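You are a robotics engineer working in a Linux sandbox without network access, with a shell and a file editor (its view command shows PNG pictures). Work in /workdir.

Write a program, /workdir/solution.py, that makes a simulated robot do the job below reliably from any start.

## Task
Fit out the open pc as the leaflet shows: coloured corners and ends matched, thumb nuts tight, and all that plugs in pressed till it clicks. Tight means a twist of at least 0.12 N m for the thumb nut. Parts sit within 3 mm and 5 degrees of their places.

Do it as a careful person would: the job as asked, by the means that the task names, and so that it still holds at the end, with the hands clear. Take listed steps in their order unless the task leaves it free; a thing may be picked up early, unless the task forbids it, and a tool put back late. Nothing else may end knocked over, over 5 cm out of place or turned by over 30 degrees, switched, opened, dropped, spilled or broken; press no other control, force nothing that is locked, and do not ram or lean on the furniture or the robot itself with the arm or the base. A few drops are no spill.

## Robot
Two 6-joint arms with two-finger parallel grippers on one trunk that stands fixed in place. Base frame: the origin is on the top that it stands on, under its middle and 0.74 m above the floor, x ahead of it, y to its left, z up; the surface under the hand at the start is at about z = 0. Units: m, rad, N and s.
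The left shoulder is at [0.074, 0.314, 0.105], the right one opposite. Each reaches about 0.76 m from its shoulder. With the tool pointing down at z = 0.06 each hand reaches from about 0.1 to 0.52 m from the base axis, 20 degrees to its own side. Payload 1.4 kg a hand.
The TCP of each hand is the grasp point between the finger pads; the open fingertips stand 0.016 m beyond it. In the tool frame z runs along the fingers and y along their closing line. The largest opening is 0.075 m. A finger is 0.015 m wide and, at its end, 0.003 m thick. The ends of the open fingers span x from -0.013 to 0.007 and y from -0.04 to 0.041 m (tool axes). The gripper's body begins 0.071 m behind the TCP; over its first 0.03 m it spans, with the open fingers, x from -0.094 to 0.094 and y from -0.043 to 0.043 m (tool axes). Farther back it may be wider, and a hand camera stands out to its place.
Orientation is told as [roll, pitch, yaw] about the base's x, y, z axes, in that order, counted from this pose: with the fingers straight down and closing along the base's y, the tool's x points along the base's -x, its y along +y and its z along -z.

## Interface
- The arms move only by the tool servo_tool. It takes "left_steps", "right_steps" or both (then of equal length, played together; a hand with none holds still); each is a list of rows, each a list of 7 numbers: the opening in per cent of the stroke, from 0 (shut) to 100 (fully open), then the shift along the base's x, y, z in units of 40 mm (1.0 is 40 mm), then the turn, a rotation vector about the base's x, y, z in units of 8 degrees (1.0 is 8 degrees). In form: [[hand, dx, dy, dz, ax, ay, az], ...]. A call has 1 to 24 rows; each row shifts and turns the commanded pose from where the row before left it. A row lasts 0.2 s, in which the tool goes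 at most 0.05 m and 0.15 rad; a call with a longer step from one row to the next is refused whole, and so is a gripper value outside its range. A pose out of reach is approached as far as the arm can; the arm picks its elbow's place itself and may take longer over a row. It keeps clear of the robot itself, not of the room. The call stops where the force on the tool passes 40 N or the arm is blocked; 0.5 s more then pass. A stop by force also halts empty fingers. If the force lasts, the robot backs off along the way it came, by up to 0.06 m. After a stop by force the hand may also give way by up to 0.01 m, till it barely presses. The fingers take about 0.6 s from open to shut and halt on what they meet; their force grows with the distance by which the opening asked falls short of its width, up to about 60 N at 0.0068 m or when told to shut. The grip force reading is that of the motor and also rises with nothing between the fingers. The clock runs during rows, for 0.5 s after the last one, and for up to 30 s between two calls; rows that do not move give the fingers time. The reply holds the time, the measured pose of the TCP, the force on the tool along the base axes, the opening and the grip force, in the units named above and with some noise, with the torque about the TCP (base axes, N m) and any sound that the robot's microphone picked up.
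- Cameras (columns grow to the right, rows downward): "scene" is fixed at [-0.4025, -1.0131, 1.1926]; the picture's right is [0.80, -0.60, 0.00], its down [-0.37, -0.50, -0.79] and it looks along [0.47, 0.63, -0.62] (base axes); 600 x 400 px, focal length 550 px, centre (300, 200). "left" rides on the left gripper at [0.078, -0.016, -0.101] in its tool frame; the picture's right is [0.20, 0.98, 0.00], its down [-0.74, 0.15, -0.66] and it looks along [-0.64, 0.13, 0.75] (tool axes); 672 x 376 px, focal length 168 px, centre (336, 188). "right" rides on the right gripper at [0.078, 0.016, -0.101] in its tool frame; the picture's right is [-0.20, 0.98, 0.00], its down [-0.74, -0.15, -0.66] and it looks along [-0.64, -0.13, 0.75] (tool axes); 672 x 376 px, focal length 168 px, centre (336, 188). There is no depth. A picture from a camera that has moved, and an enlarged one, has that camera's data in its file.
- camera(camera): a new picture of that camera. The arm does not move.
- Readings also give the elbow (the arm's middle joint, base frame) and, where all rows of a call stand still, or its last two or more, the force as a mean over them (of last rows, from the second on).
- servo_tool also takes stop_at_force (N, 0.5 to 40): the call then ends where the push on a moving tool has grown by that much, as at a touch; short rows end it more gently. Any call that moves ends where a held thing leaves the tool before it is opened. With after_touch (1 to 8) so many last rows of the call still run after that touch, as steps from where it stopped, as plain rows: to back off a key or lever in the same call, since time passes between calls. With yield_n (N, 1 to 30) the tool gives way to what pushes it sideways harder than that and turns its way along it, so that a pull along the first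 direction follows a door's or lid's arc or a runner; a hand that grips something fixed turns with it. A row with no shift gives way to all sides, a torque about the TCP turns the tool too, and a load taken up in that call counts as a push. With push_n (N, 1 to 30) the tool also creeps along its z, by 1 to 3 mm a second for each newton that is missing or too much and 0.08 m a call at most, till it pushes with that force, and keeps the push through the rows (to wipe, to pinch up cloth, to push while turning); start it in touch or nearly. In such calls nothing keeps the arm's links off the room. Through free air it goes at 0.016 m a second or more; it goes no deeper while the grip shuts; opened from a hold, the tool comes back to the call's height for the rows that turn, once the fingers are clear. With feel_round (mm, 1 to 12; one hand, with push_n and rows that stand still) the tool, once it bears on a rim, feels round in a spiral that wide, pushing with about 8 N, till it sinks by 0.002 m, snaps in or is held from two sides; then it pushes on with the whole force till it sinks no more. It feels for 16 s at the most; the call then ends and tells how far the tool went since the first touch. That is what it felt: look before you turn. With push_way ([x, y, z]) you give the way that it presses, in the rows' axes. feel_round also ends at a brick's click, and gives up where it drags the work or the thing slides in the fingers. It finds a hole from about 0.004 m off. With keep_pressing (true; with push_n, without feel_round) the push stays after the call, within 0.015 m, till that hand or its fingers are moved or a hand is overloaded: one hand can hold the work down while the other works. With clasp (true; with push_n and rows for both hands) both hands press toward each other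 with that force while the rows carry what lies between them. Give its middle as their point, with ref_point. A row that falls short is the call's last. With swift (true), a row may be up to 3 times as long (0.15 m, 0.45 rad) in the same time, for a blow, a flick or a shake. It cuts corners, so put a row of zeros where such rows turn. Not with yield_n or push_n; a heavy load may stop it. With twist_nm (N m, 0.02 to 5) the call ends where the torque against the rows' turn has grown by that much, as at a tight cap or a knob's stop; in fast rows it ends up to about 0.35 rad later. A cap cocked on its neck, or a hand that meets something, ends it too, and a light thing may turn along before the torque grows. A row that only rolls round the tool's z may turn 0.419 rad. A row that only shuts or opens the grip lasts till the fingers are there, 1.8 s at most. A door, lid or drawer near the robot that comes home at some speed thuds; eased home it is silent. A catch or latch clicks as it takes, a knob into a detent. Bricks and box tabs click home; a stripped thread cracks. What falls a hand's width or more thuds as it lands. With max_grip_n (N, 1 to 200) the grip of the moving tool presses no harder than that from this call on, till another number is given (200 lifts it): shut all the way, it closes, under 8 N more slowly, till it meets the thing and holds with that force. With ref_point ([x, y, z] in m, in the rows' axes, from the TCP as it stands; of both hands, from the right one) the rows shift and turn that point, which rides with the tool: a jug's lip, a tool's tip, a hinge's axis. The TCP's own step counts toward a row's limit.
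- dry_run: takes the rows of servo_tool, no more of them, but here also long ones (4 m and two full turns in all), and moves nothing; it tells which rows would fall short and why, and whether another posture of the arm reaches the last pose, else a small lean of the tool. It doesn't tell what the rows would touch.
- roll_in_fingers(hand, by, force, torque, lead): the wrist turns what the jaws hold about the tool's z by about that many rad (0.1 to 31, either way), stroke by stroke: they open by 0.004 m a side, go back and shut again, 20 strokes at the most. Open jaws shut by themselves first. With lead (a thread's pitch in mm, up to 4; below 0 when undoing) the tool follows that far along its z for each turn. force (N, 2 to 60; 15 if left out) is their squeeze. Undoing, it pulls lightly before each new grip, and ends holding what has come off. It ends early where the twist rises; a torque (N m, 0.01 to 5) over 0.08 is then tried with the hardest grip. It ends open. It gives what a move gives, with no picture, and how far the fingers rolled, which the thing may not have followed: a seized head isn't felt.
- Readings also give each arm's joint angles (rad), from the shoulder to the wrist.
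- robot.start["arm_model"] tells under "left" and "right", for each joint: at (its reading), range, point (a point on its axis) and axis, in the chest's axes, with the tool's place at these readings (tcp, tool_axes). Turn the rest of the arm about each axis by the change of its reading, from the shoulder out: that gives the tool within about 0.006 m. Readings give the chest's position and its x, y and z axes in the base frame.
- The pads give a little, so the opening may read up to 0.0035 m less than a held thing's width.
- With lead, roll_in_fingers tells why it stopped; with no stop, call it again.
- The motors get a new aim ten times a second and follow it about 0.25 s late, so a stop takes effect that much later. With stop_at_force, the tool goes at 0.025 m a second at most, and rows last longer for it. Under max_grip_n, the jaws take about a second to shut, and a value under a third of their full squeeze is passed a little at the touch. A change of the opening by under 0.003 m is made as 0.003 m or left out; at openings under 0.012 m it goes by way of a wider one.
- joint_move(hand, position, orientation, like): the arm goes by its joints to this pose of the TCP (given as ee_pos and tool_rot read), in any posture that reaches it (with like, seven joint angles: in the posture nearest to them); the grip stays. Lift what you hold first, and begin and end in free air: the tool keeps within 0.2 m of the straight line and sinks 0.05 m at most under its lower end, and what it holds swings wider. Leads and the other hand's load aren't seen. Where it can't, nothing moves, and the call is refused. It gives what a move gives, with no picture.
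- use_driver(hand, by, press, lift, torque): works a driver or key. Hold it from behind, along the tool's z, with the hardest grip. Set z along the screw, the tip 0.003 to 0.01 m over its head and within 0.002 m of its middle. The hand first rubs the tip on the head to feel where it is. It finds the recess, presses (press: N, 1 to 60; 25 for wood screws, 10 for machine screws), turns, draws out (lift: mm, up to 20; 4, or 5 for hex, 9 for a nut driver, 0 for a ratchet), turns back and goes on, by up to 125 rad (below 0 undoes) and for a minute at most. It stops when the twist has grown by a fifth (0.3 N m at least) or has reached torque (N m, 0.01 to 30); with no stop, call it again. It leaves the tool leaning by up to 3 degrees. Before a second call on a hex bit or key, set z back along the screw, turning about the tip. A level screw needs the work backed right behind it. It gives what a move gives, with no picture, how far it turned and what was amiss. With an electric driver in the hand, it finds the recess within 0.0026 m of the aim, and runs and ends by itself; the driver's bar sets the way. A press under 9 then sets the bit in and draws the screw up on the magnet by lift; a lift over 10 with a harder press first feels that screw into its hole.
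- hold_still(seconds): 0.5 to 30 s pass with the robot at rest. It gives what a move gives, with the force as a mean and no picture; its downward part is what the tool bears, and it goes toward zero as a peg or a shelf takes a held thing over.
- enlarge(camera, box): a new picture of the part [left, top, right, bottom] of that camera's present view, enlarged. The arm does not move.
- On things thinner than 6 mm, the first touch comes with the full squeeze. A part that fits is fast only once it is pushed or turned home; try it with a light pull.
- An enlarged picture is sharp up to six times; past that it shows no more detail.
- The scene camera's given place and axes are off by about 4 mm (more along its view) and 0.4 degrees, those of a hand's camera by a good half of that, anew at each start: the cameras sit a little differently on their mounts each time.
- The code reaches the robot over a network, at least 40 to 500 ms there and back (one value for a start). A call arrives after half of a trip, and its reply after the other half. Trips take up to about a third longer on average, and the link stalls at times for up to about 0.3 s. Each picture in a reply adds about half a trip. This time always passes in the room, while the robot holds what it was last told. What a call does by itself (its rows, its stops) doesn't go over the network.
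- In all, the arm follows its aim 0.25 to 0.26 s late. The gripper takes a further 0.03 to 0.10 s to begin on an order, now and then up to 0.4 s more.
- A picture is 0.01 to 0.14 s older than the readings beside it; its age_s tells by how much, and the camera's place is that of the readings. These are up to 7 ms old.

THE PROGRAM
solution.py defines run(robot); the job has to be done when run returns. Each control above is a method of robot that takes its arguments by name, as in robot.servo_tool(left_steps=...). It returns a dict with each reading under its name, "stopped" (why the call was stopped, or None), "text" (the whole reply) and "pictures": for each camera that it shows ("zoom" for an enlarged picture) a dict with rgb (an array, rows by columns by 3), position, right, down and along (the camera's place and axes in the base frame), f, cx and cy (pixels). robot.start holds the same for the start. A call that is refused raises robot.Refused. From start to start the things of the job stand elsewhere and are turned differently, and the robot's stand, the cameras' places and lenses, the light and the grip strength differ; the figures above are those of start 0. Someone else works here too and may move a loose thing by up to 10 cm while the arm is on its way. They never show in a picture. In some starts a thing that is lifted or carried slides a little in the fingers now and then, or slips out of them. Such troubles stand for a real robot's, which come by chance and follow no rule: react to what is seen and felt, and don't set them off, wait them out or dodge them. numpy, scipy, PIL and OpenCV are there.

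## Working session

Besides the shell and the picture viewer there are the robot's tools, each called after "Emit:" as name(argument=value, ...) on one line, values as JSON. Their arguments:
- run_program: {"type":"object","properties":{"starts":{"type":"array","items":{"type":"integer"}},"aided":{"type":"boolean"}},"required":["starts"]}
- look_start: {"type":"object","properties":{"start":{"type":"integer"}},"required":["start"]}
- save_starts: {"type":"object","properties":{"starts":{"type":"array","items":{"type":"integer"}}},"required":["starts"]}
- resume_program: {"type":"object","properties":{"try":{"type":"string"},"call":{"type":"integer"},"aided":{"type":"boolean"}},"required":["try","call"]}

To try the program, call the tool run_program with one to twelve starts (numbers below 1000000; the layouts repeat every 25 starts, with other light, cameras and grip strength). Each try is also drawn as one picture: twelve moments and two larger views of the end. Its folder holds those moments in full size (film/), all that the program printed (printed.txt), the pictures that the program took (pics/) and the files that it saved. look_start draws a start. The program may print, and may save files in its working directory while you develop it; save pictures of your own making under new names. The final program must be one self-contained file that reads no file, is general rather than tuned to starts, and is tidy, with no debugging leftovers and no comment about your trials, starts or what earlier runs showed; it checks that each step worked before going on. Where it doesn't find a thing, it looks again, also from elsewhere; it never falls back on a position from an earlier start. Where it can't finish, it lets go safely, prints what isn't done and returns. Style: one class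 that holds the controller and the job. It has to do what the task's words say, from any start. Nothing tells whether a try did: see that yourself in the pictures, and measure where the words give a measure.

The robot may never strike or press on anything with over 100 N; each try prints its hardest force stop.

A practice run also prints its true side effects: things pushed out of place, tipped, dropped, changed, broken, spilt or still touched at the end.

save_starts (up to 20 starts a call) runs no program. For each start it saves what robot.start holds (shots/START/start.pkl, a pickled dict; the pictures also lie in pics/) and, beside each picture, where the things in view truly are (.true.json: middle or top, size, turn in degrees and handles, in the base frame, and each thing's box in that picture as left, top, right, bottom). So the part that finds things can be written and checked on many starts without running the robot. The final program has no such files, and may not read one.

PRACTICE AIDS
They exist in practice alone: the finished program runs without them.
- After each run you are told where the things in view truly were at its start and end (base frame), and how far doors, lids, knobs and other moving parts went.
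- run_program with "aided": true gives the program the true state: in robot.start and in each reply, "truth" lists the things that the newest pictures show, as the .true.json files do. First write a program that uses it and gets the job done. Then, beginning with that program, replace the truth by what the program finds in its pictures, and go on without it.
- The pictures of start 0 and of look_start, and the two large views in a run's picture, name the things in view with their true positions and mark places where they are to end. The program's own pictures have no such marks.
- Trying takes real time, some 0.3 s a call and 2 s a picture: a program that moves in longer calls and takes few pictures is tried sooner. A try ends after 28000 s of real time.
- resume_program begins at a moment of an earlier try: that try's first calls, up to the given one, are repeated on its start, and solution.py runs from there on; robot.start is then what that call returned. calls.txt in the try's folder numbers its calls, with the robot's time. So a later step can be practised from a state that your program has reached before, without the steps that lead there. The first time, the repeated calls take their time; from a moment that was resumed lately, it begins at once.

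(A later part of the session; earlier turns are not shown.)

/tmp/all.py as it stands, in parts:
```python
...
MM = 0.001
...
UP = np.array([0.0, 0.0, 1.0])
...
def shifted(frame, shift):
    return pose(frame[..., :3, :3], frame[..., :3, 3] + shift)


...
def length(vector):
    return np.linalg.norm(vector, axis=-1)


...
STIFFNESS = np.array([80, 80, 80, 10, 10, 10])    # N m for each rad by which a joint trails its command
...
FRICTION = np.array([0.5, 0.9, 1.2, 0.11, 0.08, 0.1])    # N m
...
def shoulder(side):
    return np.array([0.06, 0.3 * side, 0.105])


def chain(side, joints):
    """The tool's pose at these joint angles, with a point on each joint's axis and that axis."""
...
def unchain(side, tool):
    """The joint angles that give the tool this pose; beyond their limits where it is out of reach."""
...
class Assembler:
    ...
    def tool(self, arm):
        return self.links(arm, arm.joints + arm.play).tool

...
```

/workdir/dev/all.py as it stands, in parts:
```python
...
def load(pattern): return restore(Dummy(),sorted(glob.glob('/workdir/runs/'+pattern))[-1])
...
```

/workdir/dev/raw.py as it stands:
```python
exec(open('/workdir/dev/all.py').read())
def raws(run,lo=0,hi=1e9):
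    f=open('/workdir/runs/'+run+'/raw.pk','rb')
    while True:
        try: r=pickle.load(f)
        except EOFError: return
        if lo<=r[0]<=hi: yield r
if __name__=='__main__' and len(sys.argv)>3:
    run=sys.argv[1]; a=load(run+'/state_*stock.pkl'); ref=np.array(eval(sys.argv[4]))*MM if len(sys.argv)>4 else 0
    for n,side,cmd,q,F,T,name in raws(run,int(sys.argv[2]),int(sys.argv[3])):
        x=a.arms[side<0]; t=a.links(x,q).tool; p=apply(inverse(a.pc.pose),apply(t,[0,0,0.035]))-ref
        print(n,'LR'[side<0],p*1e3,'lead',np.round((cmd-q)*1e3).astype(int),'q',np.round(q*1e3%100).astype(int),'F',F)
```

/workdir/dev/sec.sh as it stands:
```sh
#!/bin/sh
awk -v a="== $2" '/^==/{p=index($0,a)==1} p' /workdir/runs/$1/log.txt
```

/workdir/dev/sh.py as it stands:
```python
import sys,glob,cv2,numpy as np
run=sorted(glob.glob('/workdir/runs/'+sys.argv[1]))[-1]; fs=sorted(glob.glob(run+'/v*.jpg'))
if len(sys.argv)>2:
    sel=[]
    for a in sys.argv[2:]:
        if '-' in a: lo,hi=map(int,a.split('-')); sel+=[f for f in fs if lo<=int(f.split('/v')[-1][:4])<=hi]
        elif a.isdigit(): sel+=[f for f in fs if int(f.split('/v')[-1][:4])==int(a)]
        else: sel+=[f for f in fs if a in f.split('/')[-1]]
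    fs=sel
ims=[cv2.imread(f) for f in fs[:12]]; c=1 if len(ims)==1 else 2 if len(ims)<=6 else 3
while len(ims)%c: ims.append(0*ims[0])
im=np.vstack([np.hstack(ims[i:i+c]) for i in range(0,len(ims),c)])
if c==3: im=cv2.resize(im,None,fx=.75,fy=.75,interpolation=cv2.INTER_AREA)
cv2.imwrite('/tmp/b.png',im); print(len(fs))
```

```bash
cd /workdir; cat src/f_plan.py; sed -n 1,170p src/j_plan.py
```

```text
# ---------------------------------------------------------------- planning

HOVER = 0.04
BACK = pose(position=[0, 0, -HOVER])
PECKS = np.array([(0, 0), (0, 0), (1.3, 0), (-1.3, 0), (0, 1.3), (0, -1.3), (2, 2), (-2, -2), (2, -2), (-2, 2)]) * MM
PITCH = 0.8 * MM
TIGHT = 0.17    # N m
CLEAR = 0.27    # the share of its edges that are found where a thing shows clearly
THIN = 2.5 * MM    # a grip up to this width can't be told from an empty one by the opening
REGRIP = 4    # what a change of grip costs a plan
SETBACKS = 12    # borne in one step before it is given up


def cheapest(costs):
    """The indices of the finite costs, the lowest first."""
    return np.argsort(costs)[:np.isfinite(costs).sum()]


def grip_of(load):
    return as_grips([(inverse(load.pose), load.width, 0)])


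def slack_of(frame):
    """The covariance of a step of a part that was gripped to have this pose in the tool's axes."""
    return about(pose(position=-PAD) @ frame, doubt([1, 3, 1], [2, 0.8, 2]))


def holding(load, frame, height):
    """The tool's pose at which a held part is this high over a pose."""
    return shifted(frame, height * UP) @ inverse(load.pose)


def varied(grips, costs, count):
    """The indices of cheap grips of which no two are much alike."""
    return thin_out(grips.pose[:len(costs)], costs, [PAD, [0, 0, -0.06], [-0.05, 0, -0.03]], count, 0.016)


def passing_costs(first, second):
    """What it costs to pass a part from each of the first grips to each of the second."""
    room = room_between(first, second)
    return np.where(room > 2 * MM, REGRIP + 6 * MM / np.maximum(room, MM), np.inf)


@functools.lru_cache(2)
def meeting_poses(side):
    """Tool poses, spread at random, that an arm reaches with ease in the air between the two arms."""
    random = np.random.default_rng(1)
    tools = pose(Rotation.from_quat(random.normal(size=(40000, 4))).as_matrix(),
                 random.uniform([0.17, -0.12, 0.1], [0.42, 0.12, 0.32], (40000, 3)))
    return tools[leeway(unchain(side, tools)) > 0.15][:4000]

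    # ------------------------------------------------------------ choosing grips

    def rate(self, arm, tools, widths, openings, rise):
        """What it costs to have the hand at each of these poses, to work its fingers there and to lift it from there."""
        joints = self.solve(arm, tools)
        ease = np.minimum(self.reach(arm, joints), self.reach(arm, self.solve(arm, shifted(tools, rise * UP))))
        chosen = np.nonzero((ease > 0.03) & (tools[:, Z, Z] < -0.5) & (np.abs(tools[:, Z, Y]) < 0.8))[0]
        other, hand = self.other(arm), hand_skin(arm.side)
        parked = Record(**{**vars(other), "joints": self.parking(other), "load": None})
        costs, ends = np.full(len(tools), np.inf), hand.points[:, Z] > 0
        for batch in np.array_split(chosen, len(chosen) // 100 + 1) if len(chosen) else []:
            across = np.linspace(widths[batch] + 4 * MM, openings[batch], 4, endpoint=False)[..., None, None]
            tips = apply(tools[batch], hand.points[ends] + hand.opens[ends] * across)
            room = np.minimum(self.room(arm, joints[batch], openings[batch], None, parked),
                              room_over(self.levels, tips, 2.5).min((0, 2)) + 0.5 * MM)
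            costs[batch] = np.where(room > 0.5 * MM, 4 * MM / (np.abs(room) + MM) + 0.04 / ease[batch], np.inf)
        return costs + self.distrust(arm, joints)

    def distrust(self, arm, joints):
        """What it costs to come near postures in which something went wrong; it also makes the plans vary."""
        near = [3 * np.exp(-(length(joints - tried) / 0.4) ** 2) for who, tried in filter(None, self.setbacks) if who is arm]
        return sum(near) + 0.5 * len(self.setbacks) * self.random.random(len(joints))

    def rate_picks(self, arm, kind, frames, grips):
        """What it costs to pick a part up or set it down, for each of its poses and each grip."""
        tools = frames[:, None] @ grips.pose
        lever = length((apply(tools, PAD) - apply(frames, kind.shape.middle)[:, None])[..., :2])
        costs = self.rate(arm, tools.reshape(-1, 4, 4), *np.tile([grips.width, grips.opening], len(frames)), 0.5 * HOVER)
        return costs.reshape(lever.shape) + grips.cost + (lever / 0.06) ** 2 + 2 * (1 + tools[..., Z, Z])

    def rate_seats(self, arm, kind, frames, grips):
        """What it costs to press a part home, for each of its poses there and each grip."""
        tools = (frames[:, None] @ grips.pose).reshape(-1, 4, 4)
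        costs = self.rate(arm, tools, *np.tile([grips.width, grips.opening], len(frames)), kind.entry + 0.012)
        lead = deflection(arm.side, self.solve(arm, tools), -kind.force * UP)
        costs += 15 * np.maximum((lead / MOST_LEAD).max(1) - 0.85, 0) + (2 + kind.force / 6) * (1 + tools[:, Z, Z])
        lever = length(apply(grips.pose, PAD)[:, :2]) / (0.012 + 0.25 * kind.shape.high[:2].max())
        return costs.reshape(len(frames), -1) + grips.cost + lever ** 2 * (0.25 + kind.force / 48)

    def raised(self, frame, grips):
        """The grips for a part that lies in this pose, raised where the fingertips would meet what is under it."""
        tips = apply(frame @ grips.pose, fingertips(grips.opening))
        rise = np.clip(1.2 * MM - room_over(self.levels, tips - 0.01 * UP).min(1) - 0.01, 0, 3 * MM)
        grips = grips.copy()
        grips.pose = grips.approach = shifted(grips.pose, rise[:, None] * frame[Z, :3])
        grips.cost += rise / (2 * MM)
        return grips

    def picks(self, arm, part, askew):
        """A part's grips with what it costs to pick it up in each.

        If need be the fingers close askew and wider, and so turn the part into the grip."""
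        grips = self.raised(part.pose, part.kind.grips)
        grips.cost = self.rate_picks(arm, part.kind, part.pose[None], grips)[0]
        upper = np.nonzero((part.pose @ grips.pose)[:, Z, Z] < -0.3)[0]
        if askew and len(upper):
            index = self.random.choice(upper, 12000)
            steps = self.random.uniform(-1, 1, (len(index), 6)) * [25 * DEG, 4 * DEG, 30 * DEG, 3 * MM, 2 * MM, 0]
            steps *= self.random.random((len(index), 1)) ** 0.5
            trials = part.kind.grips[index]
            trials.pose = nudged(trials.pose @ pose(position=PAD), steps) @ pose(position=-PAD)
            trials.cost += 2 + (length(steps[:, :3]) / (14 * DEG)) ** 2
            near = np.nonzero(self.reach(arm, self.solve(arm, part.pose @ trials.pose)) > 0.03)[0][:2500]
            index, trials = index[near], self.raised(part.pose, trials[near])
            points = apply(inverse(trials.pose), part.kind.skin)
            for _ in range(5):
                tight = room_to_hand(points, trials.opening[:, None]).min(1, initial=1) < 2 * MM
                trials.opening = np.minimum(trials.opening + 4 * MM * tight, STROKE)
            index, trials = index[~tight], self.raised(part.pose, trials[~tight])
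            costs = self.rate_picks(arm, part.kind, part.pose[None], trials)[0]
            for k in cheapest(costs):
                if costs[k] < grips.cost[index[k]]:
                    grips[index[k]] = (*grips[index[k]].item()[:2], costs[k], trials.pose[k], trials.opening[k])
        return grips

    def seat_poses(self, kind, seat):
        return self.pc.pose @ pose(position=seat) @ kind.turns

    def plan(self, part, seat, askew=False):
        """The cheapest way to bring a part to its seat: its cost, the first arm and grip, and what follows."""
        kind, count = part.kind, len(part.kind.turns)
        self.chart(part)
        seats = self.seat_poses(kind, seat)
        best, holds, ends = Record(cost=np.inf), {}, {}
        for arm in self.arms:
            ends[arm.name] = np.tile(self.rate_seats(arm, kind, seats, kind.grips[:len(kind.grips) // count]).min(0), count)
            if arm.load:
                grips = grip_of(arm.load)
                costs = self.rate_seats(arm, kind, seats, grips).min(0)
            elif self.other(arm).load:
                continue
            else:
                grips = self.picks(arm, part, askew)
                costs = grips.cost + ends[arm.name]
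            if costs.min() < best.cost:
                best = Record(cost=costs.min(), arm=arm, grip=grips[costs.argmin()], then=functools.partial(self.insert, arm, seat))
            holds[arm.name] = grips[varied(grips, grips.cost, 24)]
        for planner in (self.plan_relay, self.plan_handovers):
            best = planner(kind, holds, ends, best)
        trace('plan', kind.name, 'holds', [len(h) for h in holds.values()], 'ends', np.array([e.min() for e in ends.values()]), 'cost %.1f' % best.cost, *([best.arm.name, best.then.func.__name__] if best.cost < 99 else []))  #dbg
        if best.cost > 15 and not askew and not any(arm.load for arm in self.arms):
            return self.plan(part, seat, True)
        return best

    def easier_places(self, part):
        """Shifts by which a part can slide over the table, and what it then costs to pick it up."""
        shape = part.shape
        ways = (self.pc.pose[:3, :3] @ spin(Z, np.arange(0, 360, 2.5) * DEG))[..., X]
        shifts = ways[:, None] * np.r_[0:0.06:0.005, 0.06:0.28:0.01][:, None]
        core = apply(part.pose, np.clip(shape.skin, *np.sort([shape.low + 5 * MM, shape.high - 5 * MM], 0)))
        solid = cv2.morphologyEx(self.ground, cv2.MORPH_OPEN, np.ones((7, 7)))
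        room = room_over(relief(self.scene([part]), solid), core + shifts[..., None, :], 9)
        free = np.minimum.accumulate((room < 0).sum(-1) <= (room[0, 0] < 0).sum(), 1) & (length(shifts) > 0.015)
        shifts, costs = shifts[free], 10 * length(shifts[free]) + 2 - 80 * np.clip(room[free], 0, 0.025).mean(-1)
        kept = thin_out(pose(position=shifts), costs, np.zeros((1, 3)), 30, 0.025)
        flat = bedded(part.kind, part.pose, 45 * DEG)
        frames, grips = shifted(flat, shifts[kept]), self.raised(flat, part.kind.grips)
        picks = [self.rate_picks(arm, part.kind, frames, grips) for arm in self.arms] if len(kept) else np.zeros((2, 0, 4))
        remote = lambda frames: np.min([length(frames[..., :3, 3] - shoulder(side)) for side in (1, -1)], 0)
        nearer = np.where(remote(frames) < remote(part.pose) - 0.02, 40 * remote(frames), np.inf) if remote(part.pose) > 0.55 else np.inf
        picks = np.sort(np.hstack(picks))[:, :4]
        return shifts[kept], costs[kept] + np.minimum(np.minimum(picks, picks[:, :1] + 4).mean(1), nearer)

    def plan_shove(self, part):
        """The cheapest way to slide a part, under the shut fingertips or before them, to where it is easy to pick up."""
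        self.chart(part)
        middle, points = apply(part.pose, part.shape.middle), apply(part.pose, part.shape.skin)
        foot = middle * [1, 1, 0]
        top = foot - room_over(relief([(part.shape, part.pose)], 0 * self.ground), foot) * UP
        shifts, onward = self.easier_places(part)
        onward += 2 * REGRIP
        turns = axes_from(self.random.normal([0, 0, -1], [0.8, 0.8, 0], (20000, 3)), self.random.normal(size=(20000, 3)))
        turns = turns[(turns[:, Z] @ (hand_skin(1).points[::5] - TIP * UP).T).min(1) > -0.008]
        best = Record(cost=np.inf)
        for k, arm in itertools.product(cheapest(onward)[:12], self.arms):
            way = unit(shifts[k])
            behind = ((middle - points) @ way)[np.abs(np.cross(way, points - middle)[:, Z]) < 0.012].max(initial=0)
            rolls = part.kind.round and abs(way @ part.pose[:3, Z]) < 0.95
            rear = foot + (points[:, Z].min() + 5 * MM) * UP - (behind + 0.011) * way
            for tip, shift in [(rear, shifts[k] + 6 * MM * way), (top, shifts[k])][:(2 - rolls) * (onward[k] + 2 < best.cost)]:
                tools = pose(turns, tip - TIP * turns[..., Z])
                tools = tools[self.reach(arm, self.solve(arm, tools)) > 0.03][:800]
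                tools = tools[(tip is top) | (room_to_hand(apply(inverse(tools), points), 0).min(1) > 3 * MM)]
                costs = 2 * (1 + tools[:, Z, Z]) + onward[k] + (tip is top)
                costs += 9 * (FORCE_MODE[0] == (tip is rear))  #dbg
                for share in (0, 1, 0.33, 0.67):
                    left = np.isfinite(costs)
                    if left.any():
                        costs[left] += self.rate(arm, shifted(tools[left], share * shift), *np.zeros((2, left.sum())), 0.01) / 4
                if costs.min(initial=np.inf) < best.cost:
                    best = Record(cost=costs.min(), arm=arm, tool=tools[costs.argmin()], shift=shift)
        trace('shove', part.kind.name, 'cost %.1f' % best.cost, *([best.arm.name, 'tip', apply(best.tool, TIP * UP) / MM, 'tilt %.0f' % (math.acos(-best.tool[Z, Z]) / DEG), best.shift / MM] if best.cost < 99 else []))  #dbg
        return best

    def free_spots(self, radius, count, least=5 * MM):
        """Places where the table is bare within this radius, the handiest for both arms first."""
        places = np.array([(x, y, 0) for x in np.arange(0.1, 0.5, 0.015) for y in np.arange(-0.5, 0.5, 0.015)])
        disc = np.array([spin(Z, angle)[:, X] * r for angle in np.arange(0, 6.28, 0.3) for r in np.arange(0, radius, 0.006)])
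        room = room_over(self.levels, places[:, None] + disc + 2 * MM * UP, 20).min(1)
        awkward = np.max([length(places - shoulder(side)) for side in (1, -1)], 0) - 4 * room + (room < 5 * MM)
        spots = []
        for place in places[np.argsort(awkward)][room[np.argsort(awkward)] > least]:
            if len(spots) < count and all(length(place - spot) > 0.04 for spot in spots):
                spots.append(place)
        return np.reshape(spots, (-1, 3))

    def plan_relay(self, kind, holds, ends, best):
        """The best plan, or a cheaper one in which the part is set down on the table and taken up anew."""
        if not kind.stands or best.cost < 2 + REGRIP:
```

```bash
cd /workdir; sed -n 170,230p src/j_plan.py; python3 -c "
import json; print(list(json.load(open('dev/starts.json')).keys()))"; ls runs/043_start25/pics | head -5; cat runs/043_start25/pics/*scene*.json | head -c 400; cat dev/ed.py
```

```text
        if not kind.stands or best.cost < 2 + REGRIP:
            return best
        places = self.free_spots(length(kind.shape.high[:2]) + 0.006, 6)
        spots = pose(spin(Z, np.arange(12) * 30 * DEG), places[:, None]).reshape(-1, 4, 4)
        onward = np.full(len(spots), np.inf)
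        for arm in self.arms if len(spots) else []:
            chosen = varied(kind.grips, ends[arm.name][:len(kind.grips) // len(kind.turns)], 8)
            if len(chosen):
                costs = self.rate_picks(arm, kind, spots, self.raised(spots[0], kind.grips[chosen])) + ends[arm.name][chosen]
                onward = np.minimum(onward, costs.min(1))
        for arm in self.arms if len(spots) else []:
            grips = holds.get(arm.name, [])[:12]
            if len(grips):
                costs = self.rate_picks(arm, kind, spots, grips) + onward[:, None] + REGRIP
                spot, k = np.unravel_index(costs.argmin(), costs.shape)
                if costs.min() < best.cost:
                    best = Record(cost=costs.min(), arm=arm, grip=grips[k], then=functools.partial(self.set_down, arm, spots[spot]))
        return best

    def plan_handovers(self, kind, holds, ends, best):
        """The best plan, or a cheaper one in which the hands pass the part to each other once or more."""
        least = min(grips.cost.min(initial=np.inf) for grips in holds.values())
        awkward = kind.grips.cost + (length(apply(kind.grips.pose, PAD) - kind.shape.middle) / 0.06) ** 2
        for passes in range(3):
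            onward = {}
            for giver in self.arms:
                ahead = ends[self.other(giver).name]
                chosen = varied(kind.grips, np.where(least + REGRIP + ahead < best.cost, ahead, np.inf), 60)
                grips, own = kind.grips[chosen], holds.get(giver.name, kind.grips[:0])
                costs = own.cost[:, None] + passing_costs(own, grips) + ahead[chosen]
                for i, j in zip(*np.unravel_index(cheapest(costs.ravel())[:12], costs.shape)) if costs.size else []:
                    joints = self.meeting(giver, own[i], grips[j]) if costs[i, j] < best.cost else None
                    if joints is not None:
                        best = Record(cost=costs[i, j], arm=giver, grip=own[i],
                                      then=functools.partial(self.hand_over, giver, joints, grips[j]))
                onward[giver.name] = grips, ahead[chosen]
            if passes == 2 or best.cost < least + (passes + 2) * REGRIP + 2:
                break
            between = self.random.permutation(len(kind.grips))[:300]
            ends = {name: np.full(len(kind.grips), np.inf) for name in ends}
            for name, (grips, ahead) in onward.items():
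                costs = passing_costs(kind.grips[between], grips[:24]) + ahead[:24]
                ends[name][between] = awkward[between] + costs.min(1, initial=np.inf)
        return best

    def meeting(self, giver, held, grip):
        """The giver's joint angles at which the other hand can come to this grip, or None."""
        taker = self.other(giver)
        tools = meeting_poses(giver.side)
        theirs = tools @ inverse(held.pose) @ grip.pose
        joints = [self.solve(arm, np.stack([own, own @ BACK], 1)) for arm, own in ((giver, tools), (taker, theirs))]
        ease = np.minimum(self.reach(giver, joints[0]), self.reach(taker, joints[1])).min(1)
        doubts = self.distrust(giver, joints[0][:, 0]) + self.distrust(taker, joints[1][:, 1])
        for k in np.argsort(0.6 * tools[:, Z, 3] - np.minimum(ease, 0.3) + 0.05 * doubts)[:10]:
            if ease[k] > 0.08 and all(
                    self.room(arm, own[k], width).min() > 0.025 and self.room(arm, own[k], width, None, Record(
                        **{**vars(self.other(arm)), "joints": others[k, 0], "load": None, "width": across})).min() > 2 * MM
                    for arm, own, others, width, across in ((giver, *joints, held.width, grip.width),
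                                                            (taker, *joints[::-1], grip.width, held.width))):
                return joints[0][k, 0]
        return None
['0', '1', '2', '3', '4', '5', '6', '7', '8', '9', '10', '11', '12', '13', '14', '15', '16', '17', '18', '19']
000_left.json
000_left.png
000_right.json
000_right.png
000_scene.json
{"position": [-0.0817, -0.7609, 1.0242], "right": [0.859, -0.512, 0.0], "down": [-0.3493, -0.586, -0.7312], "along": [0.3744, 0.6281, -0.6822], "f": 549.5, "cx": 300.0, "cy": 200.0, "age_s": 0.123}def sub(f,a,b,n=1):
    f='/workdir/src/'+f if '/' not in f else f
    s=open(f).read(); assert s.count(a)>=1,(f,a); open(f,'w').write(s.replace(a,b) if n==0 else s.replace(a,b,n))
def between(f,a,b,new):
    f='/workdir/src/'+f if '/' not in f else f
    s=open(f).read(); i=s.index(a); j=s.index(b,i+1) if b else len(s); open(f,'w').write(s[:i]+new+s[j:])
```

```bash
cd /workdir; sh dev/sec.sh 043_start31 2.1 | grep -v "register\|press " | cut -c1-170 | head -70
```

```text
== 2.1 thumb nut
[359] plan thumb nut holds [15, 6] ends [0.5 0.8] cost 3.9 left insert
[359] plan thumb nut holds [0, 2] ends [0.5 0.8] cost 6.8 right hand_over
[359] plan thumb nut holds [0, 3] ends [0.5 0.8] cost 7.1 right hand_over
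[365] inspect thumb nut found 0.49 merit 0.33 [-1.  -0.3 -0.7 -1.   1.6  0.8] at [184.2  87.3   6.5] rivals 0.13
[374] load thumb nut views 1 found 0.34 width 15.2 [-0.  -0.7 -0.  -1.9 -0.2  1.3]
[374] plan thumb nut holds [1] ends [0.5 0.8] cost 3.0 left insert
[378] PC MOVED [ 0.   0.   0.3 -0.9  4.2  0. ]
[379] load thumb nut views 2 found 0.45 width 15.2 [ 0.1  0.3  0.1 -0.2  0.   0.2]
[385] load thumb nut views 2 found 0.67 width 15.2 [-0.4 20.7 -0.5 -7.2  1.7 11.7]
[396] touch [ 0.1  0.   0.   0.2  0.6 -5.7] F [ 2.7 -2.3  0.5] 
[398] load thumb nut views 2 found 0.41 width 15.2 [-3.5 -4.8 -1.8  6.2 -2.3 -7.9]
[398]   seen [-3.9  4.6 -0.3 -3.   0.8  5.2] height 5.8 peck [0. 0.]
[419] touch [ 0.7 -0.   0.   1.2  8.2 -6. ] F [ 0.4 -2.5  4.5] 
[421] load thumb nut views 2 found 0.44 width 15.2 [-0.  -0.  -0.   0.2 -0.1 -0.4]
[421]   seen [ 0.7 -0.1 -0.1  1.   7.5 -4.9] height -4.8 peck [0. 0.]
[442] touch [ 0.7 -0.1  0.1  0.8  8.2 -5.5] F [-2.  -0.6  4.3] 
[444] load thumb nut views 2 found 0.45 width 15.2 [-0.  -0.  -0.   0.2 -0.  -0.3]
[444]   seen [ 0.7 -0.1  0.   1.1  7.7 -4.5] height -4.4 peck [0. 0.]
[465] touch [ 0.7 -0.1  0.2  1.7  7.  -4.5] F [-2.5  1.3  4.5] 
[467] load thumb nut views 2 found 0.42 width 15.2 [-0.   0.   0.   0.1 -0.  -0.1]
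[467]   seen [ 0.7 -0.1  0.2  2.   7.1 -4.3] height -4.2 peck [0. 0.]
[488] touch [ 0.7 -0.1 -0.   1.4  7.7 -4.3] F [-1.8  1.3  4.8] 
[490] load thumb nut views 2 found 0.47 width 15.2 [-0.  -0.   0.   0.1 -0.1 -0.2]
[490]   seen [ 0.7  0.  -0.1  0.7  7.6 -4.4] height -4.3 peck [0. 0.]
[504] touch [ 1.2 -0.2 -0.1  0.9  7.4 -4.3] F [-2.7  0.9  2.9] 
[506] load thumb nut views 2 found 0.43 width 15.2 [-0.  -0.  -0.   0.1 -0.  -0. ]
[506]   seen [ 1.3 -0.2 -0.1  1.5  8.3 -4.4] height -4.3 peck [0. 0.]
[527] touch [ 0.8 -0.2  0.1  1.8  8.6 -4.5] F [-2.4  2.2  4. ] 
[529] load thumb nut views 2 found 0.45 width 15.2 [-0.  -0.1  0.   0.1 -0.1 -0.2]
[529]   seen [ 0.8 -0.1  0.   1.1  8.  -4.2] height -4.1 peck [0. 0.]
[547] touch [ 0.6  0.1  0.   0.8  7.5 -4.6] F [-2.5  0.9  4.1] 
[549] load thumb nut views 2 found 0.46 width 15.2 [-0.  -0.1  0.   0.1 -0.1 -0.1]
[549]   seen [ 0.6  0.2  0.   0.9  8.1 -4. ] height -3.9 peck [0. 0.]
[569] touch [ 1.  -0.   0.2  2.4  7.4 -3.9] F [-2.5  0.6  3.2] 
[571] load thumb nut views 2 found 0.48 width 15.2 [-0.  -0.   0.   0.2  0.  -0.1]
[571]   seen [ 0.9 -0.1  0.2  3.   7.2 -3.5] height -3.4 peck [1.3 0. ]
[584] touch [ 0.9 -0.2 -0.1  1.8  7.9 -3.2] F [-1.5  2.6  2.2] 
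[586] load thumb nut views 2 found 0.48 width 15.2 [-0.  -0.   0.   0.1 -0.  -0.1]
[586]   seen [ 0.9 -0.1 -0.1  1.6  7.8 -3.9] height -3.8 peck [1.3 0. ]
[604] touch [ 0.9 -0.2  0.1  2.6  7.7 -4.3] F [-1.8  1.1  3.8] 
[606] load thumb nut views 2 found 0.47 width 15.2 [-0.  -0.  -0.   0.1 -0.  -0. ]
[606]   seen [ 0.8 -0.3  0.   3.   7.3 -3.6] height -3.5 peck [1.3 0. ]
[627] touch [ 0.8 -0.  -0.1  2.5  6.7 -4. ] F [-1.3 -0.3  5.5] 
[629] load thumb nut views 2 found 0.49 width 15.2 [-0.  -0.   0.   0.1  0.   0. ]
[629]   seen [ 0.9  0.  -0.1  2.4  7.3 -3.6] height -3.5 peck [1.3 0. ]
[646] touch [ 1.   0.   0.   0.1  9.1 -3.5] F [-1.7  2.8  4.1] 
[648] load thumb nut views 2 found 0.55 width 15.2 [-0.  -0.1 -0.   0.1 -0.1 -0.3]
[648]   seen [ 1.   0.1  0.1  0.1  8.8 -3.5] height -3.4 peck [-1.3  0. ]
[667] touch [ 0.9 -0.1  0.   0.1  8.3 -3.3] F [-2.1  2.5  4.3] 
[669] load thumb nut views 2 found 0.56 width 15.2 [-0.  -0.1  0.   0.2 -0.1 -0.2]
[669]   seen [ 0.9 -0.  -0.1  0.4  8.9 -3. ] height -2.9 peck [-1.3  0. ]
[691] touch [ 0.6  0.   0.1 -0.1  9.8 -2.7] F [-1.6 -3.2  5.5] 
[693] load thumb nut views 2 found 0.61 width 15.2 [-0.  -0.   0.   0.2 -0.  -0.2]
[693]   seen [ 0.6  0.2  0.1 -1.2  9.9 -2.6] height -2.5 peck [-1.3  0. ]
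[715] touch [ 0.6 -0.   0.1  0.8 10.  -3.1] F [-0.7  0.   4.8] 
[717] load thumb nut views 2 found 0.50 width 15.4 [-0.  -0.   0.   0.1 -0.  -0.1]
[717]   seen [ 0.4 -0.1  0.   1.3  8.3 -2.7] height -2.7 peck [-1.3  0. ]
[738] touch [ 0.7  0.1  0.2  1.2  8.8 -2.3] F [ 0.1 -1.7  5. ] 
[740] load thumb nut views 2 found 0.49 width 15.4 [-0.  -0.1 -0.   0.1 -0.1 -0.2]
[740]   seen [ 0.7  0.2  0.2  1.1  9.1 -2.4] height -2.4 peck [0.  1.3]
[752] touch [ 0.8 -0.8 -0.2  1.2  9.2 -2.2] F [-0.9  1.4  2.9] 
[754] load thumb nut views 2 found 0.46 width 15.4 [-0.  -0.1 -0.   0.1 -0.1 -0.3]
[754]   seen [ 0.8 -0.6 -0.2  1.2  9.2 -2. ] height -1.9 peck [0.  1.3]
[767] touch [ 0.5 -0.3 -0.   1.3  9.  -2.3] F [-1.5  0.6  4.3] 
[769] load thumb nut views 2 found 0.61 width 15.4 [-1.9 -1.  -0.8 -4.   0.9  6.6]
[769]   seen [ -1.5   0.7  -0.5   1.4   7.5 -10.1] height -9.9 peck [0.  1.3]
[774] anchored [-0.1 -0.  -0.1  0.3  0.3 -0.3] F [ 0.7 -0.8  1. ]
Trying again: the left arm was held up (left hand out of reach, approached as far as the arm can).
[776] anchored [0. 0. 0. 0. 0. 0.] F [ 1.4 -1.6 -0.7]
```

```bash
cd /workdir; python3 dev/sh.py 043_start31 379 385 398 421  >/dev/null; python3 dev/raw.py 043_start31 374 420 "[12.6,82.1,29.8]" | cut -c1-170;  sh dev/sec.sh 043_start31 2.1 | cut -c1-170 | sed -n 5,22p
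```

```text
375 L [ 86.7 -63.4  43.5] lead [-3 11 -8  8 11 -3] q [72 88 80 57 38 53] F [-2.6  4.   0. ]
376 L [ 86.7 -63.5  43.6] lead [-3 11 -8  9 11 -3] q [72 88 80 57 38 53] F [-1.1  2.3 -0.1]
377 R [-173.2 -205.2  205.3] lead [ -7  -3   8 -14  -7 -11] q [92 80 59 91 79  2] F [ 1.6 -0.2 -0.6]
380 L [ 86.5 -57.8  36.4] lead [-4  1 -8  4  7 -1] q [68 89 18 43 47 47] F [-1.   0.1 -0.5]
381 L [ 88.3 -56.9  36.2] lead [ -4  -4 -12  10   4   2] q [64 88 20 35 49 44] F [ 0.8 -2.3  0.3]
382 L [ 88.7 -56.8  41.5] lead [-4 -8  7 -6  5  1] q [62 87 98 55 45 49] F [-1.   1.3  0.2]
383 L [ 87.9 -55.7  38.7] lead [-3 -3 -8  4  5  3] q [62 77 27 33 45 46] F [ 0.5 -2.6  0.2]
386 L [ 82.3 -60.7  43.2] lead [-2 -7 -6  6 -2 -7] q [88 77 50 53  7 89] F [ 1.2 -2.1  0.1]
387 L [ 81.3 -60.8  43.8] lead [ -1  -1 -14  11  -1  -5] q [ 88  69  57  52 100  78] F [ 1.7 -2.4 -0.1]
388 L [ 80.8 -61.5  47.3] lead [-2  2 -5  1  0 -4] q [ 90  70  42  66 100  78] F [-0.9  1.8 -0.9]
389 L [ 81.  -62.1  45.8] lead [-1  3  2 -3  0 -5] q [ 90  74  41  63 100  80] F [0.5 0.4 0.5]
390 L [ 81.  -62.   43.7] lead [ 0  1  5 -6  0 -3] q [ 90  76  45  60 100  78] F [-2.1  3.1 -0.9]
391 L [ 81.1 -62.2  43.5] lead [ 1  0  8 -7  0 -3] q [ 90  76  45  59 100  78] F [ 1.2 -0.3 -0.3]
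392 L [ 80.6 -62.3  42.9] lead [ 1  0  8 -8  0 -2] q [91 76 49 58  0 78] F [-0.3 -0.9  0.8]
393 L [ 80.2 -61.7  37. ] lead [ 1 -4  3 -6  0 -2] q [91 76 72 39  0 78] F [ 0.6 -1.6  0.6]
394 L [ 79.9 -61.9  30.8] lead [ 1 -6 -4 -2  1 -3] q [ 92  74   2  12 100  80] F [ 0.8 -2.4  0.4]
395 L [ 80.8 -63.2  30. ] lead [  2 -10  14 -15   1  -3] q [ 93  74   4   3 100  80] F [ 1.1 -0.6 -0.2]
396 L [ 79.9 -62.4  24.2] lead [ 2 -7 -4 -1  1 -3] q [ 93  68  37  77 100  80] F [ 2.7 -2.3  0.5]
399 L [ 79.9 -61.9  23.8] lead [ 1  1 -4  2  0  0] q [ 92  67  41  75 100  80] F [1.7 0.1 0. ]
400 L [ 82.7 -61.4  39.2] lead [ 1 -4 -4  5  9 -1] q [90 64 90 17 10 80] F [-0.8  1.3 -0.5]
401 L [ 84.7 -60.   42.5] lead [  5  49 -85  61  16  11] q [ 3 47 70 23 71  4] F [-1.8  2.8 -0.7]
402 L [ 82.9 -60.4  35. ] lead [   6   76 -137   94   13   18] q [ 8 66 68 29 73  6] F [ 0.1 -0.5  0.5]
403 L [ 81.7 -58.9  31.5] lead [   8  100 -170  127   10   23] q [ 8 72 73 31 73  9] F [-0.2  0.6 -0.1]
404 L [ 77.3 -56.1  19.6] lead [   7  110 -193  141    8   24] q [12 88 96 31 71 13] F [-1.4  2.7 -1.3]
405 L [ 77.1 -56.1  16.1] lead [   6  115 -207  153    6   26] q [12 89 10 19 71 13] F [ 0.7 -1.6  0.4]
406 L [ 77.4 -55.8  15.4] lead [   6  115 -210  157    4   28] q [11 88 13 15 71 13] F [ 1.3 -2.9  1.2]
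407 L [ 77.  -55.4  16.6] lead [   5  111 -196  143    5   27] q [10 93 99 29 68 16] F [-1.8  1.9 -0.6]
408 L [ 77.5 -54.9  15.1] lead [  -1   92 -112   87  -19   24] q [16 73 55 85 92 20] F [ 3.3 -8.7  4.3]
409 L [ 77.5 -54.7  14.7] lead [  -4   84 -111   79  -37   20] q [16 68 66 76 92 22] F [ 0.2 -1.8  2.9]
410 L [ 77.6 -54.8  14.4] lead [  -4   84 -118   81  -46   20] q [13 58 76 64 82 18] F [-0.5 -0.8  2.1]
411 L [ 77.4 -54.8  13.9] lead [  -3   87 -118   84  -43   16] q [ 9 56 73 64 68 20] F [-1.7  2.7  2.2]
412 L [ 77.5 -54.8  13.9] lead [  -4   88 -116   85  -43   14] q [ 9 56 73 64 68 20] F [-0.8  0.6  2.7]
413 L [ 77.6 -54.9  13.9] lead [  -4   89 -117   87  -43   16] q [ 9 56 73 64 68 15] F [-2.1  1.5  2.4]
414 L [ 77.7 -54.9  13.8] lead [  -3   92 -117   89  -39   17] q [ 7 56 71 64 64 15] F [ 0.  -0.9  2.9]
415 L [ 77.6 -54.8  13.7] lead [  -3   93 -116   90  -36   18] q [ 7 57 69 66 64 16] F [-1.5  1.2  3. ]
416 L [ 77.8 -54.7  13.8] lead [ -2  86 -99  77 -33  16] q [ 7 67 52 80 64 18] F [-0.9  0.5  3.4]
417 L [ 78.  -54.7  14. ] lead [  -1   88 -111   78  -32   18] q [ 7 61 62 71 66 15] F [-3.1  1.7  2.1]
418 L [ 78.2 -54.9  14.1] lead [   0   95 -125   88  -30   20] q [ 7 53 76 58 66 15] F [ 0.4 -0.2  3. ]
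419 L [ 78.3 -55.   14.1] lead [   0   96 -117   89  -30   21] q [ 8 59 67 66 68 15] F [ 0.4 -2.5  4.5]
[365] inspect thumb nut found 0.49 merit 0.33 [-1.  -0.3 -0.7 -1.   1.6  0.8] at [184.2  87.3   6.5] rivals 0.13
[374] load thumb nut views 1 found 0.34 width 15.2 [-0.  -0.7 -0.  -1.9 -0.2  1.3]
[374] plan thumb nut holds [1] ends [0.5 0.8] cost 3.0 left insert
[378]    register left found 0.44 [-0.2 -0.2 -0.3] [ 0.9 -4.6 -1.6]
[378] PC MOVED [ 0.   0.   0.3 -0.9  4.2  0. ]
[379]    register right found 0.37 [ 0.5 -0.5  0.2] [0.3 6.  5.1]
[379] load thumb nut views 2 found 0.45 width 15.2 [ 0.1  0.3  0.1 -0.2  0.   0.2]
[384]    register left found 0.47 [-0.2 -0.2  0.1] [ 0.6  1.3 -2. ]
[385]    register right found 0.32 [ 0.3 -0.   0.4] [0.  6.4 3.8]
[385] load thumb nut views 2 found 0.67 width 15.2 [-0.4 20.7 -0.5 -7.2  1.7 11.7]
[396] touch [ 0.1  0.   0.   0.2  0.6 -5.7] F [ 2.7 -2.3  0.5] 
[397]    register left found 0.49 [ 0.  -0.3  0.2] [-0.4  2.3 -1.2]
[398]    register right found 0.38 [ 0.4 -0.1  0.4] [-0.1  6.7  3.7]
[398] load thumb nut views 2 found 0.41 width 15.2 [-3.5 -4.8 -1.8  6.2 -2.3 -7.9]
[398]   seen [-3.9  4.6 -0.3 -3.   0.8  5.2] height 5.8 peck [0. 0.]
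[419] touch [ 0.7 -0.   0.   1.2  8.2 -6. ] F [ 0.4 -2.5  4.5] 
[420]    register left found 0.52 [ 0.1 -0.3  0.1] [ 0.1  1.7 -0.5]
[421]    register right found 0.37 [0.3 0.  0.5] [-0.4  6.9  3.6]
```

View /tmp/b.png

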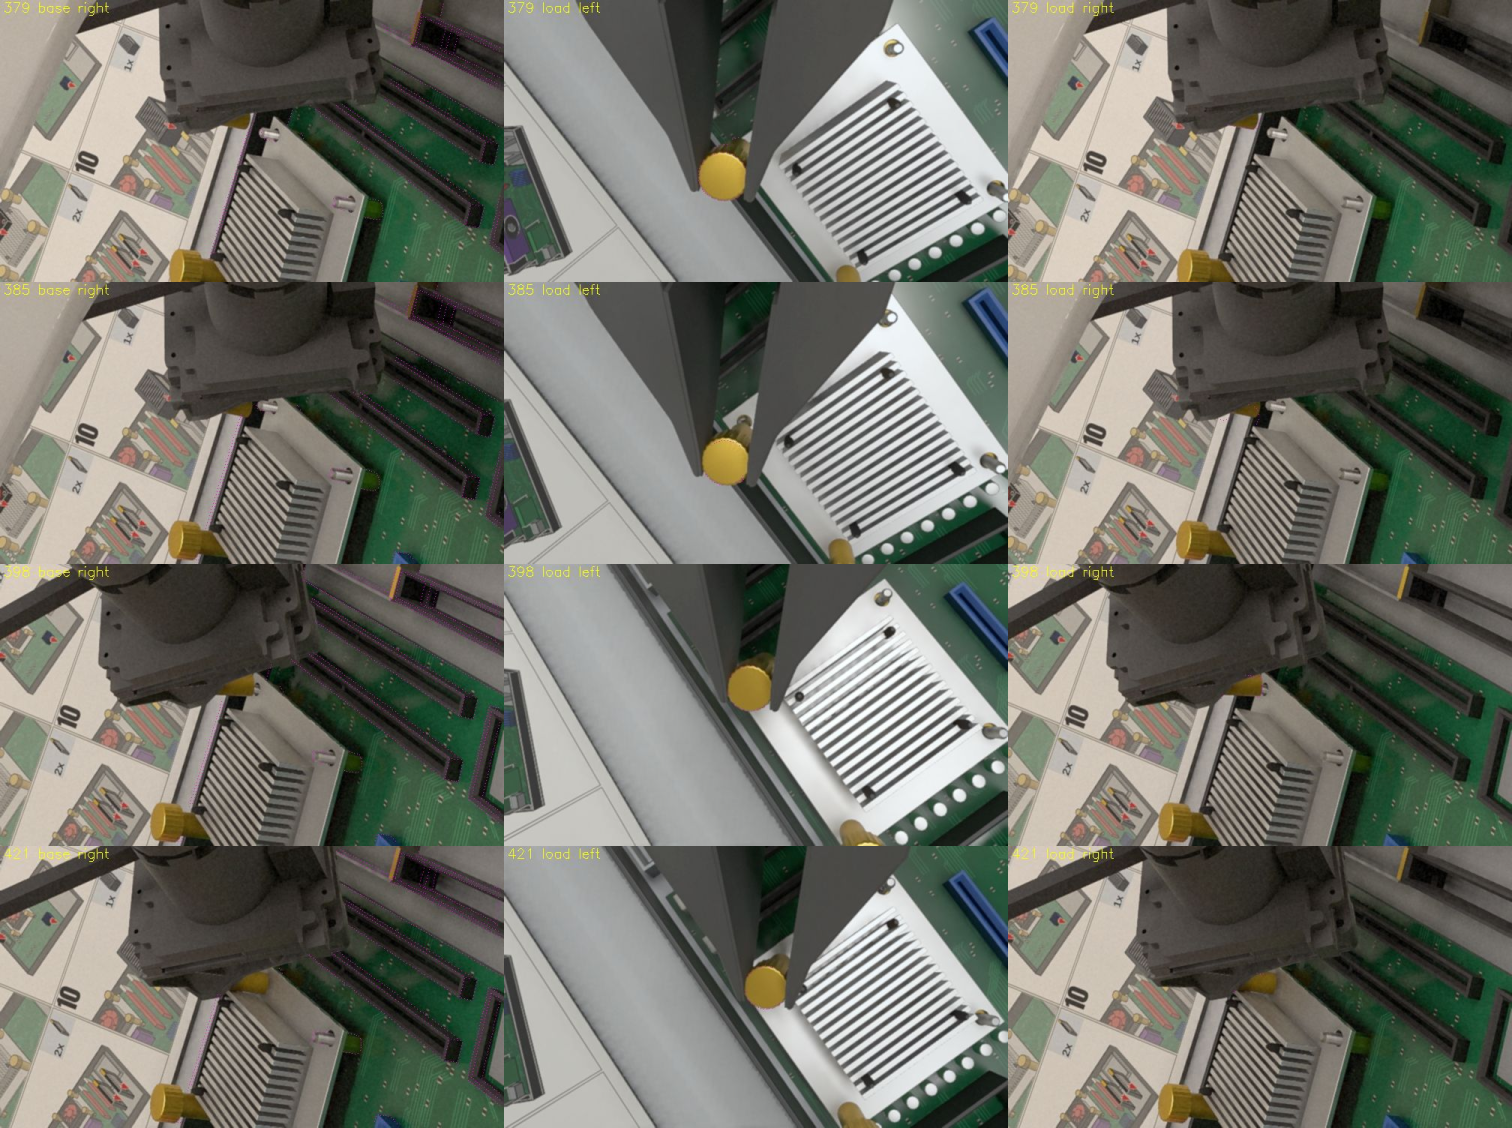

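```bash
cd /workdir; cat > /tmp/t2.py <<'E'
import sys; sys.argv=sys.argv[:1]
exec(open('/workdir/dev/raw.py').read())
import glob
rows=[]
for run in sorted(glob.glob('runs/043_*')):
    prev={}
    R=list(raws(run[5:]))
    for k,(n,side,cmd,q,F,T,name) in enumerate(R[:-1]):
        t=chain(side,q).tool; p=t[:3,3]
        nx=R[k+1]
        if side in prev and prev[side][0]==n-1 and nx[0]==n+1 and nx[1]==side:
            dz=(p-prev[side][1])[2]*1e3; dz2=(chain(side,nx[3]).tool[2,3]-p[2])*1e3
            sl=(unchain(side,shifted(t,-MM*UP))-unchain(side,t))/MM
            led=(STIFFNESS*(cmd-q))@sl
            rows.append((dz,dz2,F[2],led,FRICTION@np.abs(sl),length((p-shoulder(side))[:2]),length((p-prev[side][1])[:2])*1e3,name is not None,led-(STIFFNESS*(prev[side][2]))@sl))
        prev[side]=(n,p,cmd-q)
r=np.array(rows,float)
free=(r[:,0]<-2.2)&(r[:,1]<-2.2)&(r[:,0]>-10)&(r[:,6]<4)&(r[:,2]<12)&(r[:,3]<12)
for lo,hi in ((0,.25),(.25,.35),(.35,.45),(.45,.7)):
    m=free&(r[:,5]>lo)&(r[:,5]<hi)
    print(lo,hi,m.sum(),'F',np.percentile(r[m,2],[1,10,50,90,97,99]).round(1),'led',np.percentile(r[m,3],[1,10,50,90,99]).round(1),'fric',np.percentile(r[m,4],[10,50,90]).round(1))
E
python3 /tmp/t2.py
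```

```text
0 0.25 160 F [-0.8 -0.1  0.6  1.2  1.5  1.6] led [-5.2 -2.2  1.1  2.3  3.4] fric [5.1 5.4 5.9]
0.25 0.35 191 F [-1.5 -0.5  0.3  1.2  1.7  2.4] led [-4.9 -2.4  0.4  2.3  6.9] fric [4.5 4.9 5.2]
0.35 0.45 398 F [-3.6 -1.1  0.3  1.1  1.5  2.5] led [-6.9 -2.5  0.8  3.3  6.2] fric [4.5 4.8 5.4]
0.45 0.7 204 F [-3.6 -0.9  0.2  1.1  1.3  1.7] led [-36.7 -11.4   0.4   6.9  11.4] fric [ 4.7  6.7 10.3]
```

```bash
cd /workdir; grep -n "def unhidden" -A12 src/d_vision2.py; grep -n "def gap" -A8 src/a_head.py; grep -n "def nudged" -A6 src/a_head.py;  grep -n "leeway\|\.strain\|withdraw(" src/*.py | cut -c1-150; sh dev/sec.sh 043_start40 2.3 | grep -v "register\|press " | cut -c1-150 | head -60
```

```text
82:def unhidden(view, points):
83-    """The share of these points that lie in a view and behind nothing that its sketch knows."""
84-    return read_layers(view.sketch, apply(inverse(view.pose), points))[2].mean()
85-
86-
87-def resemblance(views, shape, frames, most=4):
88-    """How well the shape at each of these poses matches the best placed sketches, from 0 to 1."""
89-    middles = apply(frames, shape.middle)
90-    corners = apply(frames, shape.middle + 0.3 * (shape.high - shape.low) * [[1, 1, 1], [1, -1, 1], [-1, 1, 1], [-1, -1, 1]])
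91-    worth = np.zeros((len(views), len(frames)))
92-    for k, view in enumerate(views):
93-        local = apply(inverse(view.pose), corners)
94-        steep = unit(view.pose[:3, 3] - middles)[:, Z]
80:def gap(start, end):
81-    """The step (turn, shift) in start's axes that leads to end."""
82-    between = inverse(start) @ end
83-    return np.concatenate([log_rot(between[..., :3, :3]), between[..., :3, 3]], -1)
84-
85-
86-def length(vector):
87-    return np.linalg.norm(vector, axis=-1)
88-
75:def nudged(frame, step):
76-    """The frame after a small step (turn, shift) in its own axes."""
77-    return frame @ pose(exp_rot(step[..., :3]), step[..., 3:])
78-
79-
80-def gap(start, end):
81-    """The step (turn, shift) in start's axes that leads to end."""
src/e_arm.py:72:def leeway(joints):
src/f_plan.py:51:    return tools[leeway(unchain(side, tools)) > 0.15][:4000]
src/g_robot.py:68:        return np.minimum(leeway(joints), leeway(joints + arm.offsets))
src/g_robot.py:223:        self.withdraw(arm, self.headroom(arm, self.tool(arm)))
src/k_work.py:50:            left, strain = (tool[:3, 3] - self.tool(arm)[:3, 3]) @ way, self.strain(arm, way)
src/k_work.py:77:    def withdraw(self, arm, shift, rest=0):
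src/m_hand.py:68:        self.withdraw(arm, HOVER * UP, 3)
src/m_hand.py:103:        self.withdraw(arm, 1.5 * HOVER * UP, 3)
src/m_hand.py:116:        self.withdraw(arm, HOVER * UP)
src/m_hand.py:163:        self.withdraw(giver, -HOVER * self.tool(giver)[:3, Z])
src/m_hand.py:189:        self.withdraw(arm, 0.7 * HOVER * UP, 3)
src/m_hand.py:232:            self.withdraw(arm, (kind.entry + 4 * MM - min(rise, kind.entry)) * UP, 2)
src/m_hand.py:304:        self.withdraw(arm, 0.7 * HOVER * UP)
src/n_job.py:16:                    self.withdraw(arm, ways[(room(shifted(tool, ways / 3)) + room(shifted(tool, ways))).argmax()])
== 2.3 thumb nut
[611] plan thumb nut holds [0, 0] ends [0.5 0.5] cost inf
[611] plan thumb nut holds [0, 7] ends [0.5 0.5] cost 9.7 right hand_over
[617] inspect thumb nut found 0.52 merit 0.41 [ 4.4 -0.6  0.1  1.7  3.   2.4] at [ 486.8 -410.3    4. ] rivals 0.15
[630] load thumb nut views 1 found 0.57 width 9.4 [ 0.  -0.5  0.1  2.4 -0.1  0.5]
[630] plan thumb nut holds [1] ends [0.5 0.5] cost 5.5 right hand_over
[638] load thumb nut views 2 found 0.51 width 9.4 [ 0.2 -0.8  0.4 -0.8 -0.1  1.2]
[641] offer found 0.70 [ 0.3 -0.2 -0.4  0.3 -0.9  1.7]
[644] offer found 0.72 [ 0.  -0.2  0.1  1.1 -0.5  0.7]
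[652] load thumb nut views 1 found 0.25 width 15.1 [ 0.2  1.3  0.1 -0.8 -0.2  2. ]
[652] plan thumb nut holds [1] ends [0.5 0.5] cost 0.5 left insert
[659] load thumb nut views 2 found 0.32 width 15.1 [-4.9 -8.9 -1.8  2.2 -0.8 -1.8]
[663] load thumb nut views 2 found 0.19 width 15.1 [ 0.4 -2.5  0.2 -0.2 -0.4 -0.5]
[686] touch [-0.3  0.5 -0.  -1.2 -1.1 -0.8] F [-1.1  1.3  7.5] 
[688] load thumb nut views 2 found 0.27 width 15.1 [ 0.7 -1.6  0.4  1.3 -0.9 -1.9]
[688]   seen [-1.2 -0.8 -0.  -2.6 -3.4  3.7] height 3.8 peck [0. 0.]
[702] touch [ 0.3  0.2 -0.2 -0.1  1.4 14.2] F [-1.  -2.1  7.3] 
[704] load thumb nut views 2 found 0.23 width 15.1 [ 0.1 -0.9  0.1 -0.   0.1  0.3]
[704]   seen [ 0.3 -0.9 -0.3  1.8  1.9 13.6] height 13.7 peck [0. 0.]
[721] touch [ 0.3  0.3  0.2 -0.6  0.7 13.5] F [ 0.8 -1.9  8.7] 
[723] load thumb nut views 2 found 0.33 width 15.1 [ 0.  -0.   0.   0.2  0.  -0.3]
[723]   seen [ 0.3  0.4  0.3 -1.6  0.5 14.2] height 14.3 peck [0. 0.]
[738] touch [ 0.4  0.1  0.  -0.1  1.1 14.4] F [-2.5 -3.3  7.8] 
[740] load thumb nut views 2 found 0.34 width 15.1 [ 0.2  0.3  0.2 -0.3  0.2  0.4]
[740]   seen [ 0.1  0.2 -0.   0.6  1.1 14. ] height 14.0 peck [0. 0.]
[744] load thumb nut views 2 found 0.31 width 15.1 [ 0.  -0.5  0.   0.1 -0.1 -0.1]
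[760] touch [ 0.2 -0.  -0.1 -0.6  0.4 12.2] F [-0.5 -2.6  7.2] 
[762] load thumb nut views 2 found 0.33 width 15.1 [-0.   0.4 -0.  -0.   0.   0.1]
[762]   seen [ 0.4  0.6 -0.4 -1.5  0.1 14.1] height 14.2 peck [0. 0.]
[778] touch [ 0.2  0.3 -0.  -1.1  1.  14.2] F [-1.4  0.4  7.5] 
[780] load thumb nut views 2 found 0.32 width 15.1 [ 0.1 -0.1  0.1 -0.   0.  -0. ]
[780]   seen [ 0.2  0.2  0.  -1.1  1.2 13.7] height 13.8 peck [0. 0.]
[794] touch [ 0.2  0.5 -0.1 -0.5  0.8 14.5] F [-1.9 -0.3  5.4] 
[796] load thumb nut views 2 found 0.32 width 15.1 [ 0.   0.2  0.  -0.1  0.   0.1]
[796]   seen [ 0.1  0.5 -0.3  1.3  0.7 14. ] height 14.1 peck [0. 0.]
[812] touch [ 0.2 -0.  -0.1 -0.8  0.5 13.7] F [-1.7  0.9  6.2] 
[814] load thumb nut views 2 found 0.32 width 15.1 [ 0.2 -0.7  0.1  0.1 -0.1 -0.3]
[814]   seen [ 0.1 -0.6  0.1 -1.7  0.2 13.9] height 13.9 peck [0. 0.]
[829] touch [ 0.2  0.2 -0.3  1.   0.7 13.6] F [-1.2 -1.9  6.5] 
[831] load thumb nut views 2 found 0.29 width 15.1 [-0.   0.4 -0.  -0.2  0.1  0.4]
[831]   seen [ 0.2  0.4 -0.3  0.6  1.  13.8] height 13.8 peck [1.3 0. ]
[847] touch [ 0.1  0.4 -0.2  1.2  0.9 13.5] F [ 0.2 -2.1  7.8] 
[849] load thumb nut views 2 found 0.30 width 15.1 [ 0.   0.3  0.   0.1 -0.1 -0.1]
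[849]   seen [ 0.1  0.8 -0.4  2.   0.7 13.5] height 13.6 peck [1.3 0. ]
[853] load thumb nut views 2 found 0.27 width 15.1 [ 0.  -0.   0.   0.2 -0.1 -0.4]
[871] touch [-0.1  0.6 -0.1 -2.7 -1.1  1.6] F [-1.9  0.7  5.2] 
[873] load thumb nut views 2 found 0.33 width 15.1 [-0.6  2.8 -0.3 -0.8  0.4  1.3]
[873]   seen [ 0.5  3.8 -0.3 -5.2 -2.7  2.9] height 3.3 peck [-1.3  0. ]
[886] touch [ 0.1  0.5 -0.2 -2.   0.4 14. ] F [-0.8 -1.   4.2] 
[888] load thumb nut views 2 found 0.21 width 15.1 [ 0.1 -0.3  0.  -1.  -0.3 -1.6]
[888]   seen [-0.1 -0.3 -0.7  1.6  2.5 13.3] height 13.4 peck [-1.3  0. ]
[906] touch [-0.1  0.5 -0.  -2.3 -0.4  2.9] F [0.  0.3 4.9] 
[908] load thumb nut views 2 found 0.29 width 15.1 [ 0.  -0.4  0.   1.1  0.5  1.6]
[908]   seen [ 0.   0.5  0.4 -4.4 -2.4  2.9] height 3.0 peck [-1.3  0. ]
[922] touch [ 0.1  0.1 -0.1 -1.6  0.7 13.2] F [ 0.8 -0.9  6.3] 
[924] load thumb nut views 2 found 0.35 width 15.1 [ 0.5 -2.1  0.3  0.4 -0.6 -1.1]
[924]   seen [-0.4 -2.3 -0.2 -0.9  1.5 13.7] height 13.9 peck [-1.3  0. ]
[928] load thumb nut views 2 found 0.24 width 15.1 [-0.  -0.3 -0.   0.3 -0.3  0.5]
[938] touch [ 0.2  0.3 -0.1 -0.4  1.3 12.7] F [ 0.8 -3.1  4.7] 
[940] load thumb nut views 2 found 0.34 width 15.1 [-0.3  2.8 -0.2 -0.8  0.9  1. ]
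```

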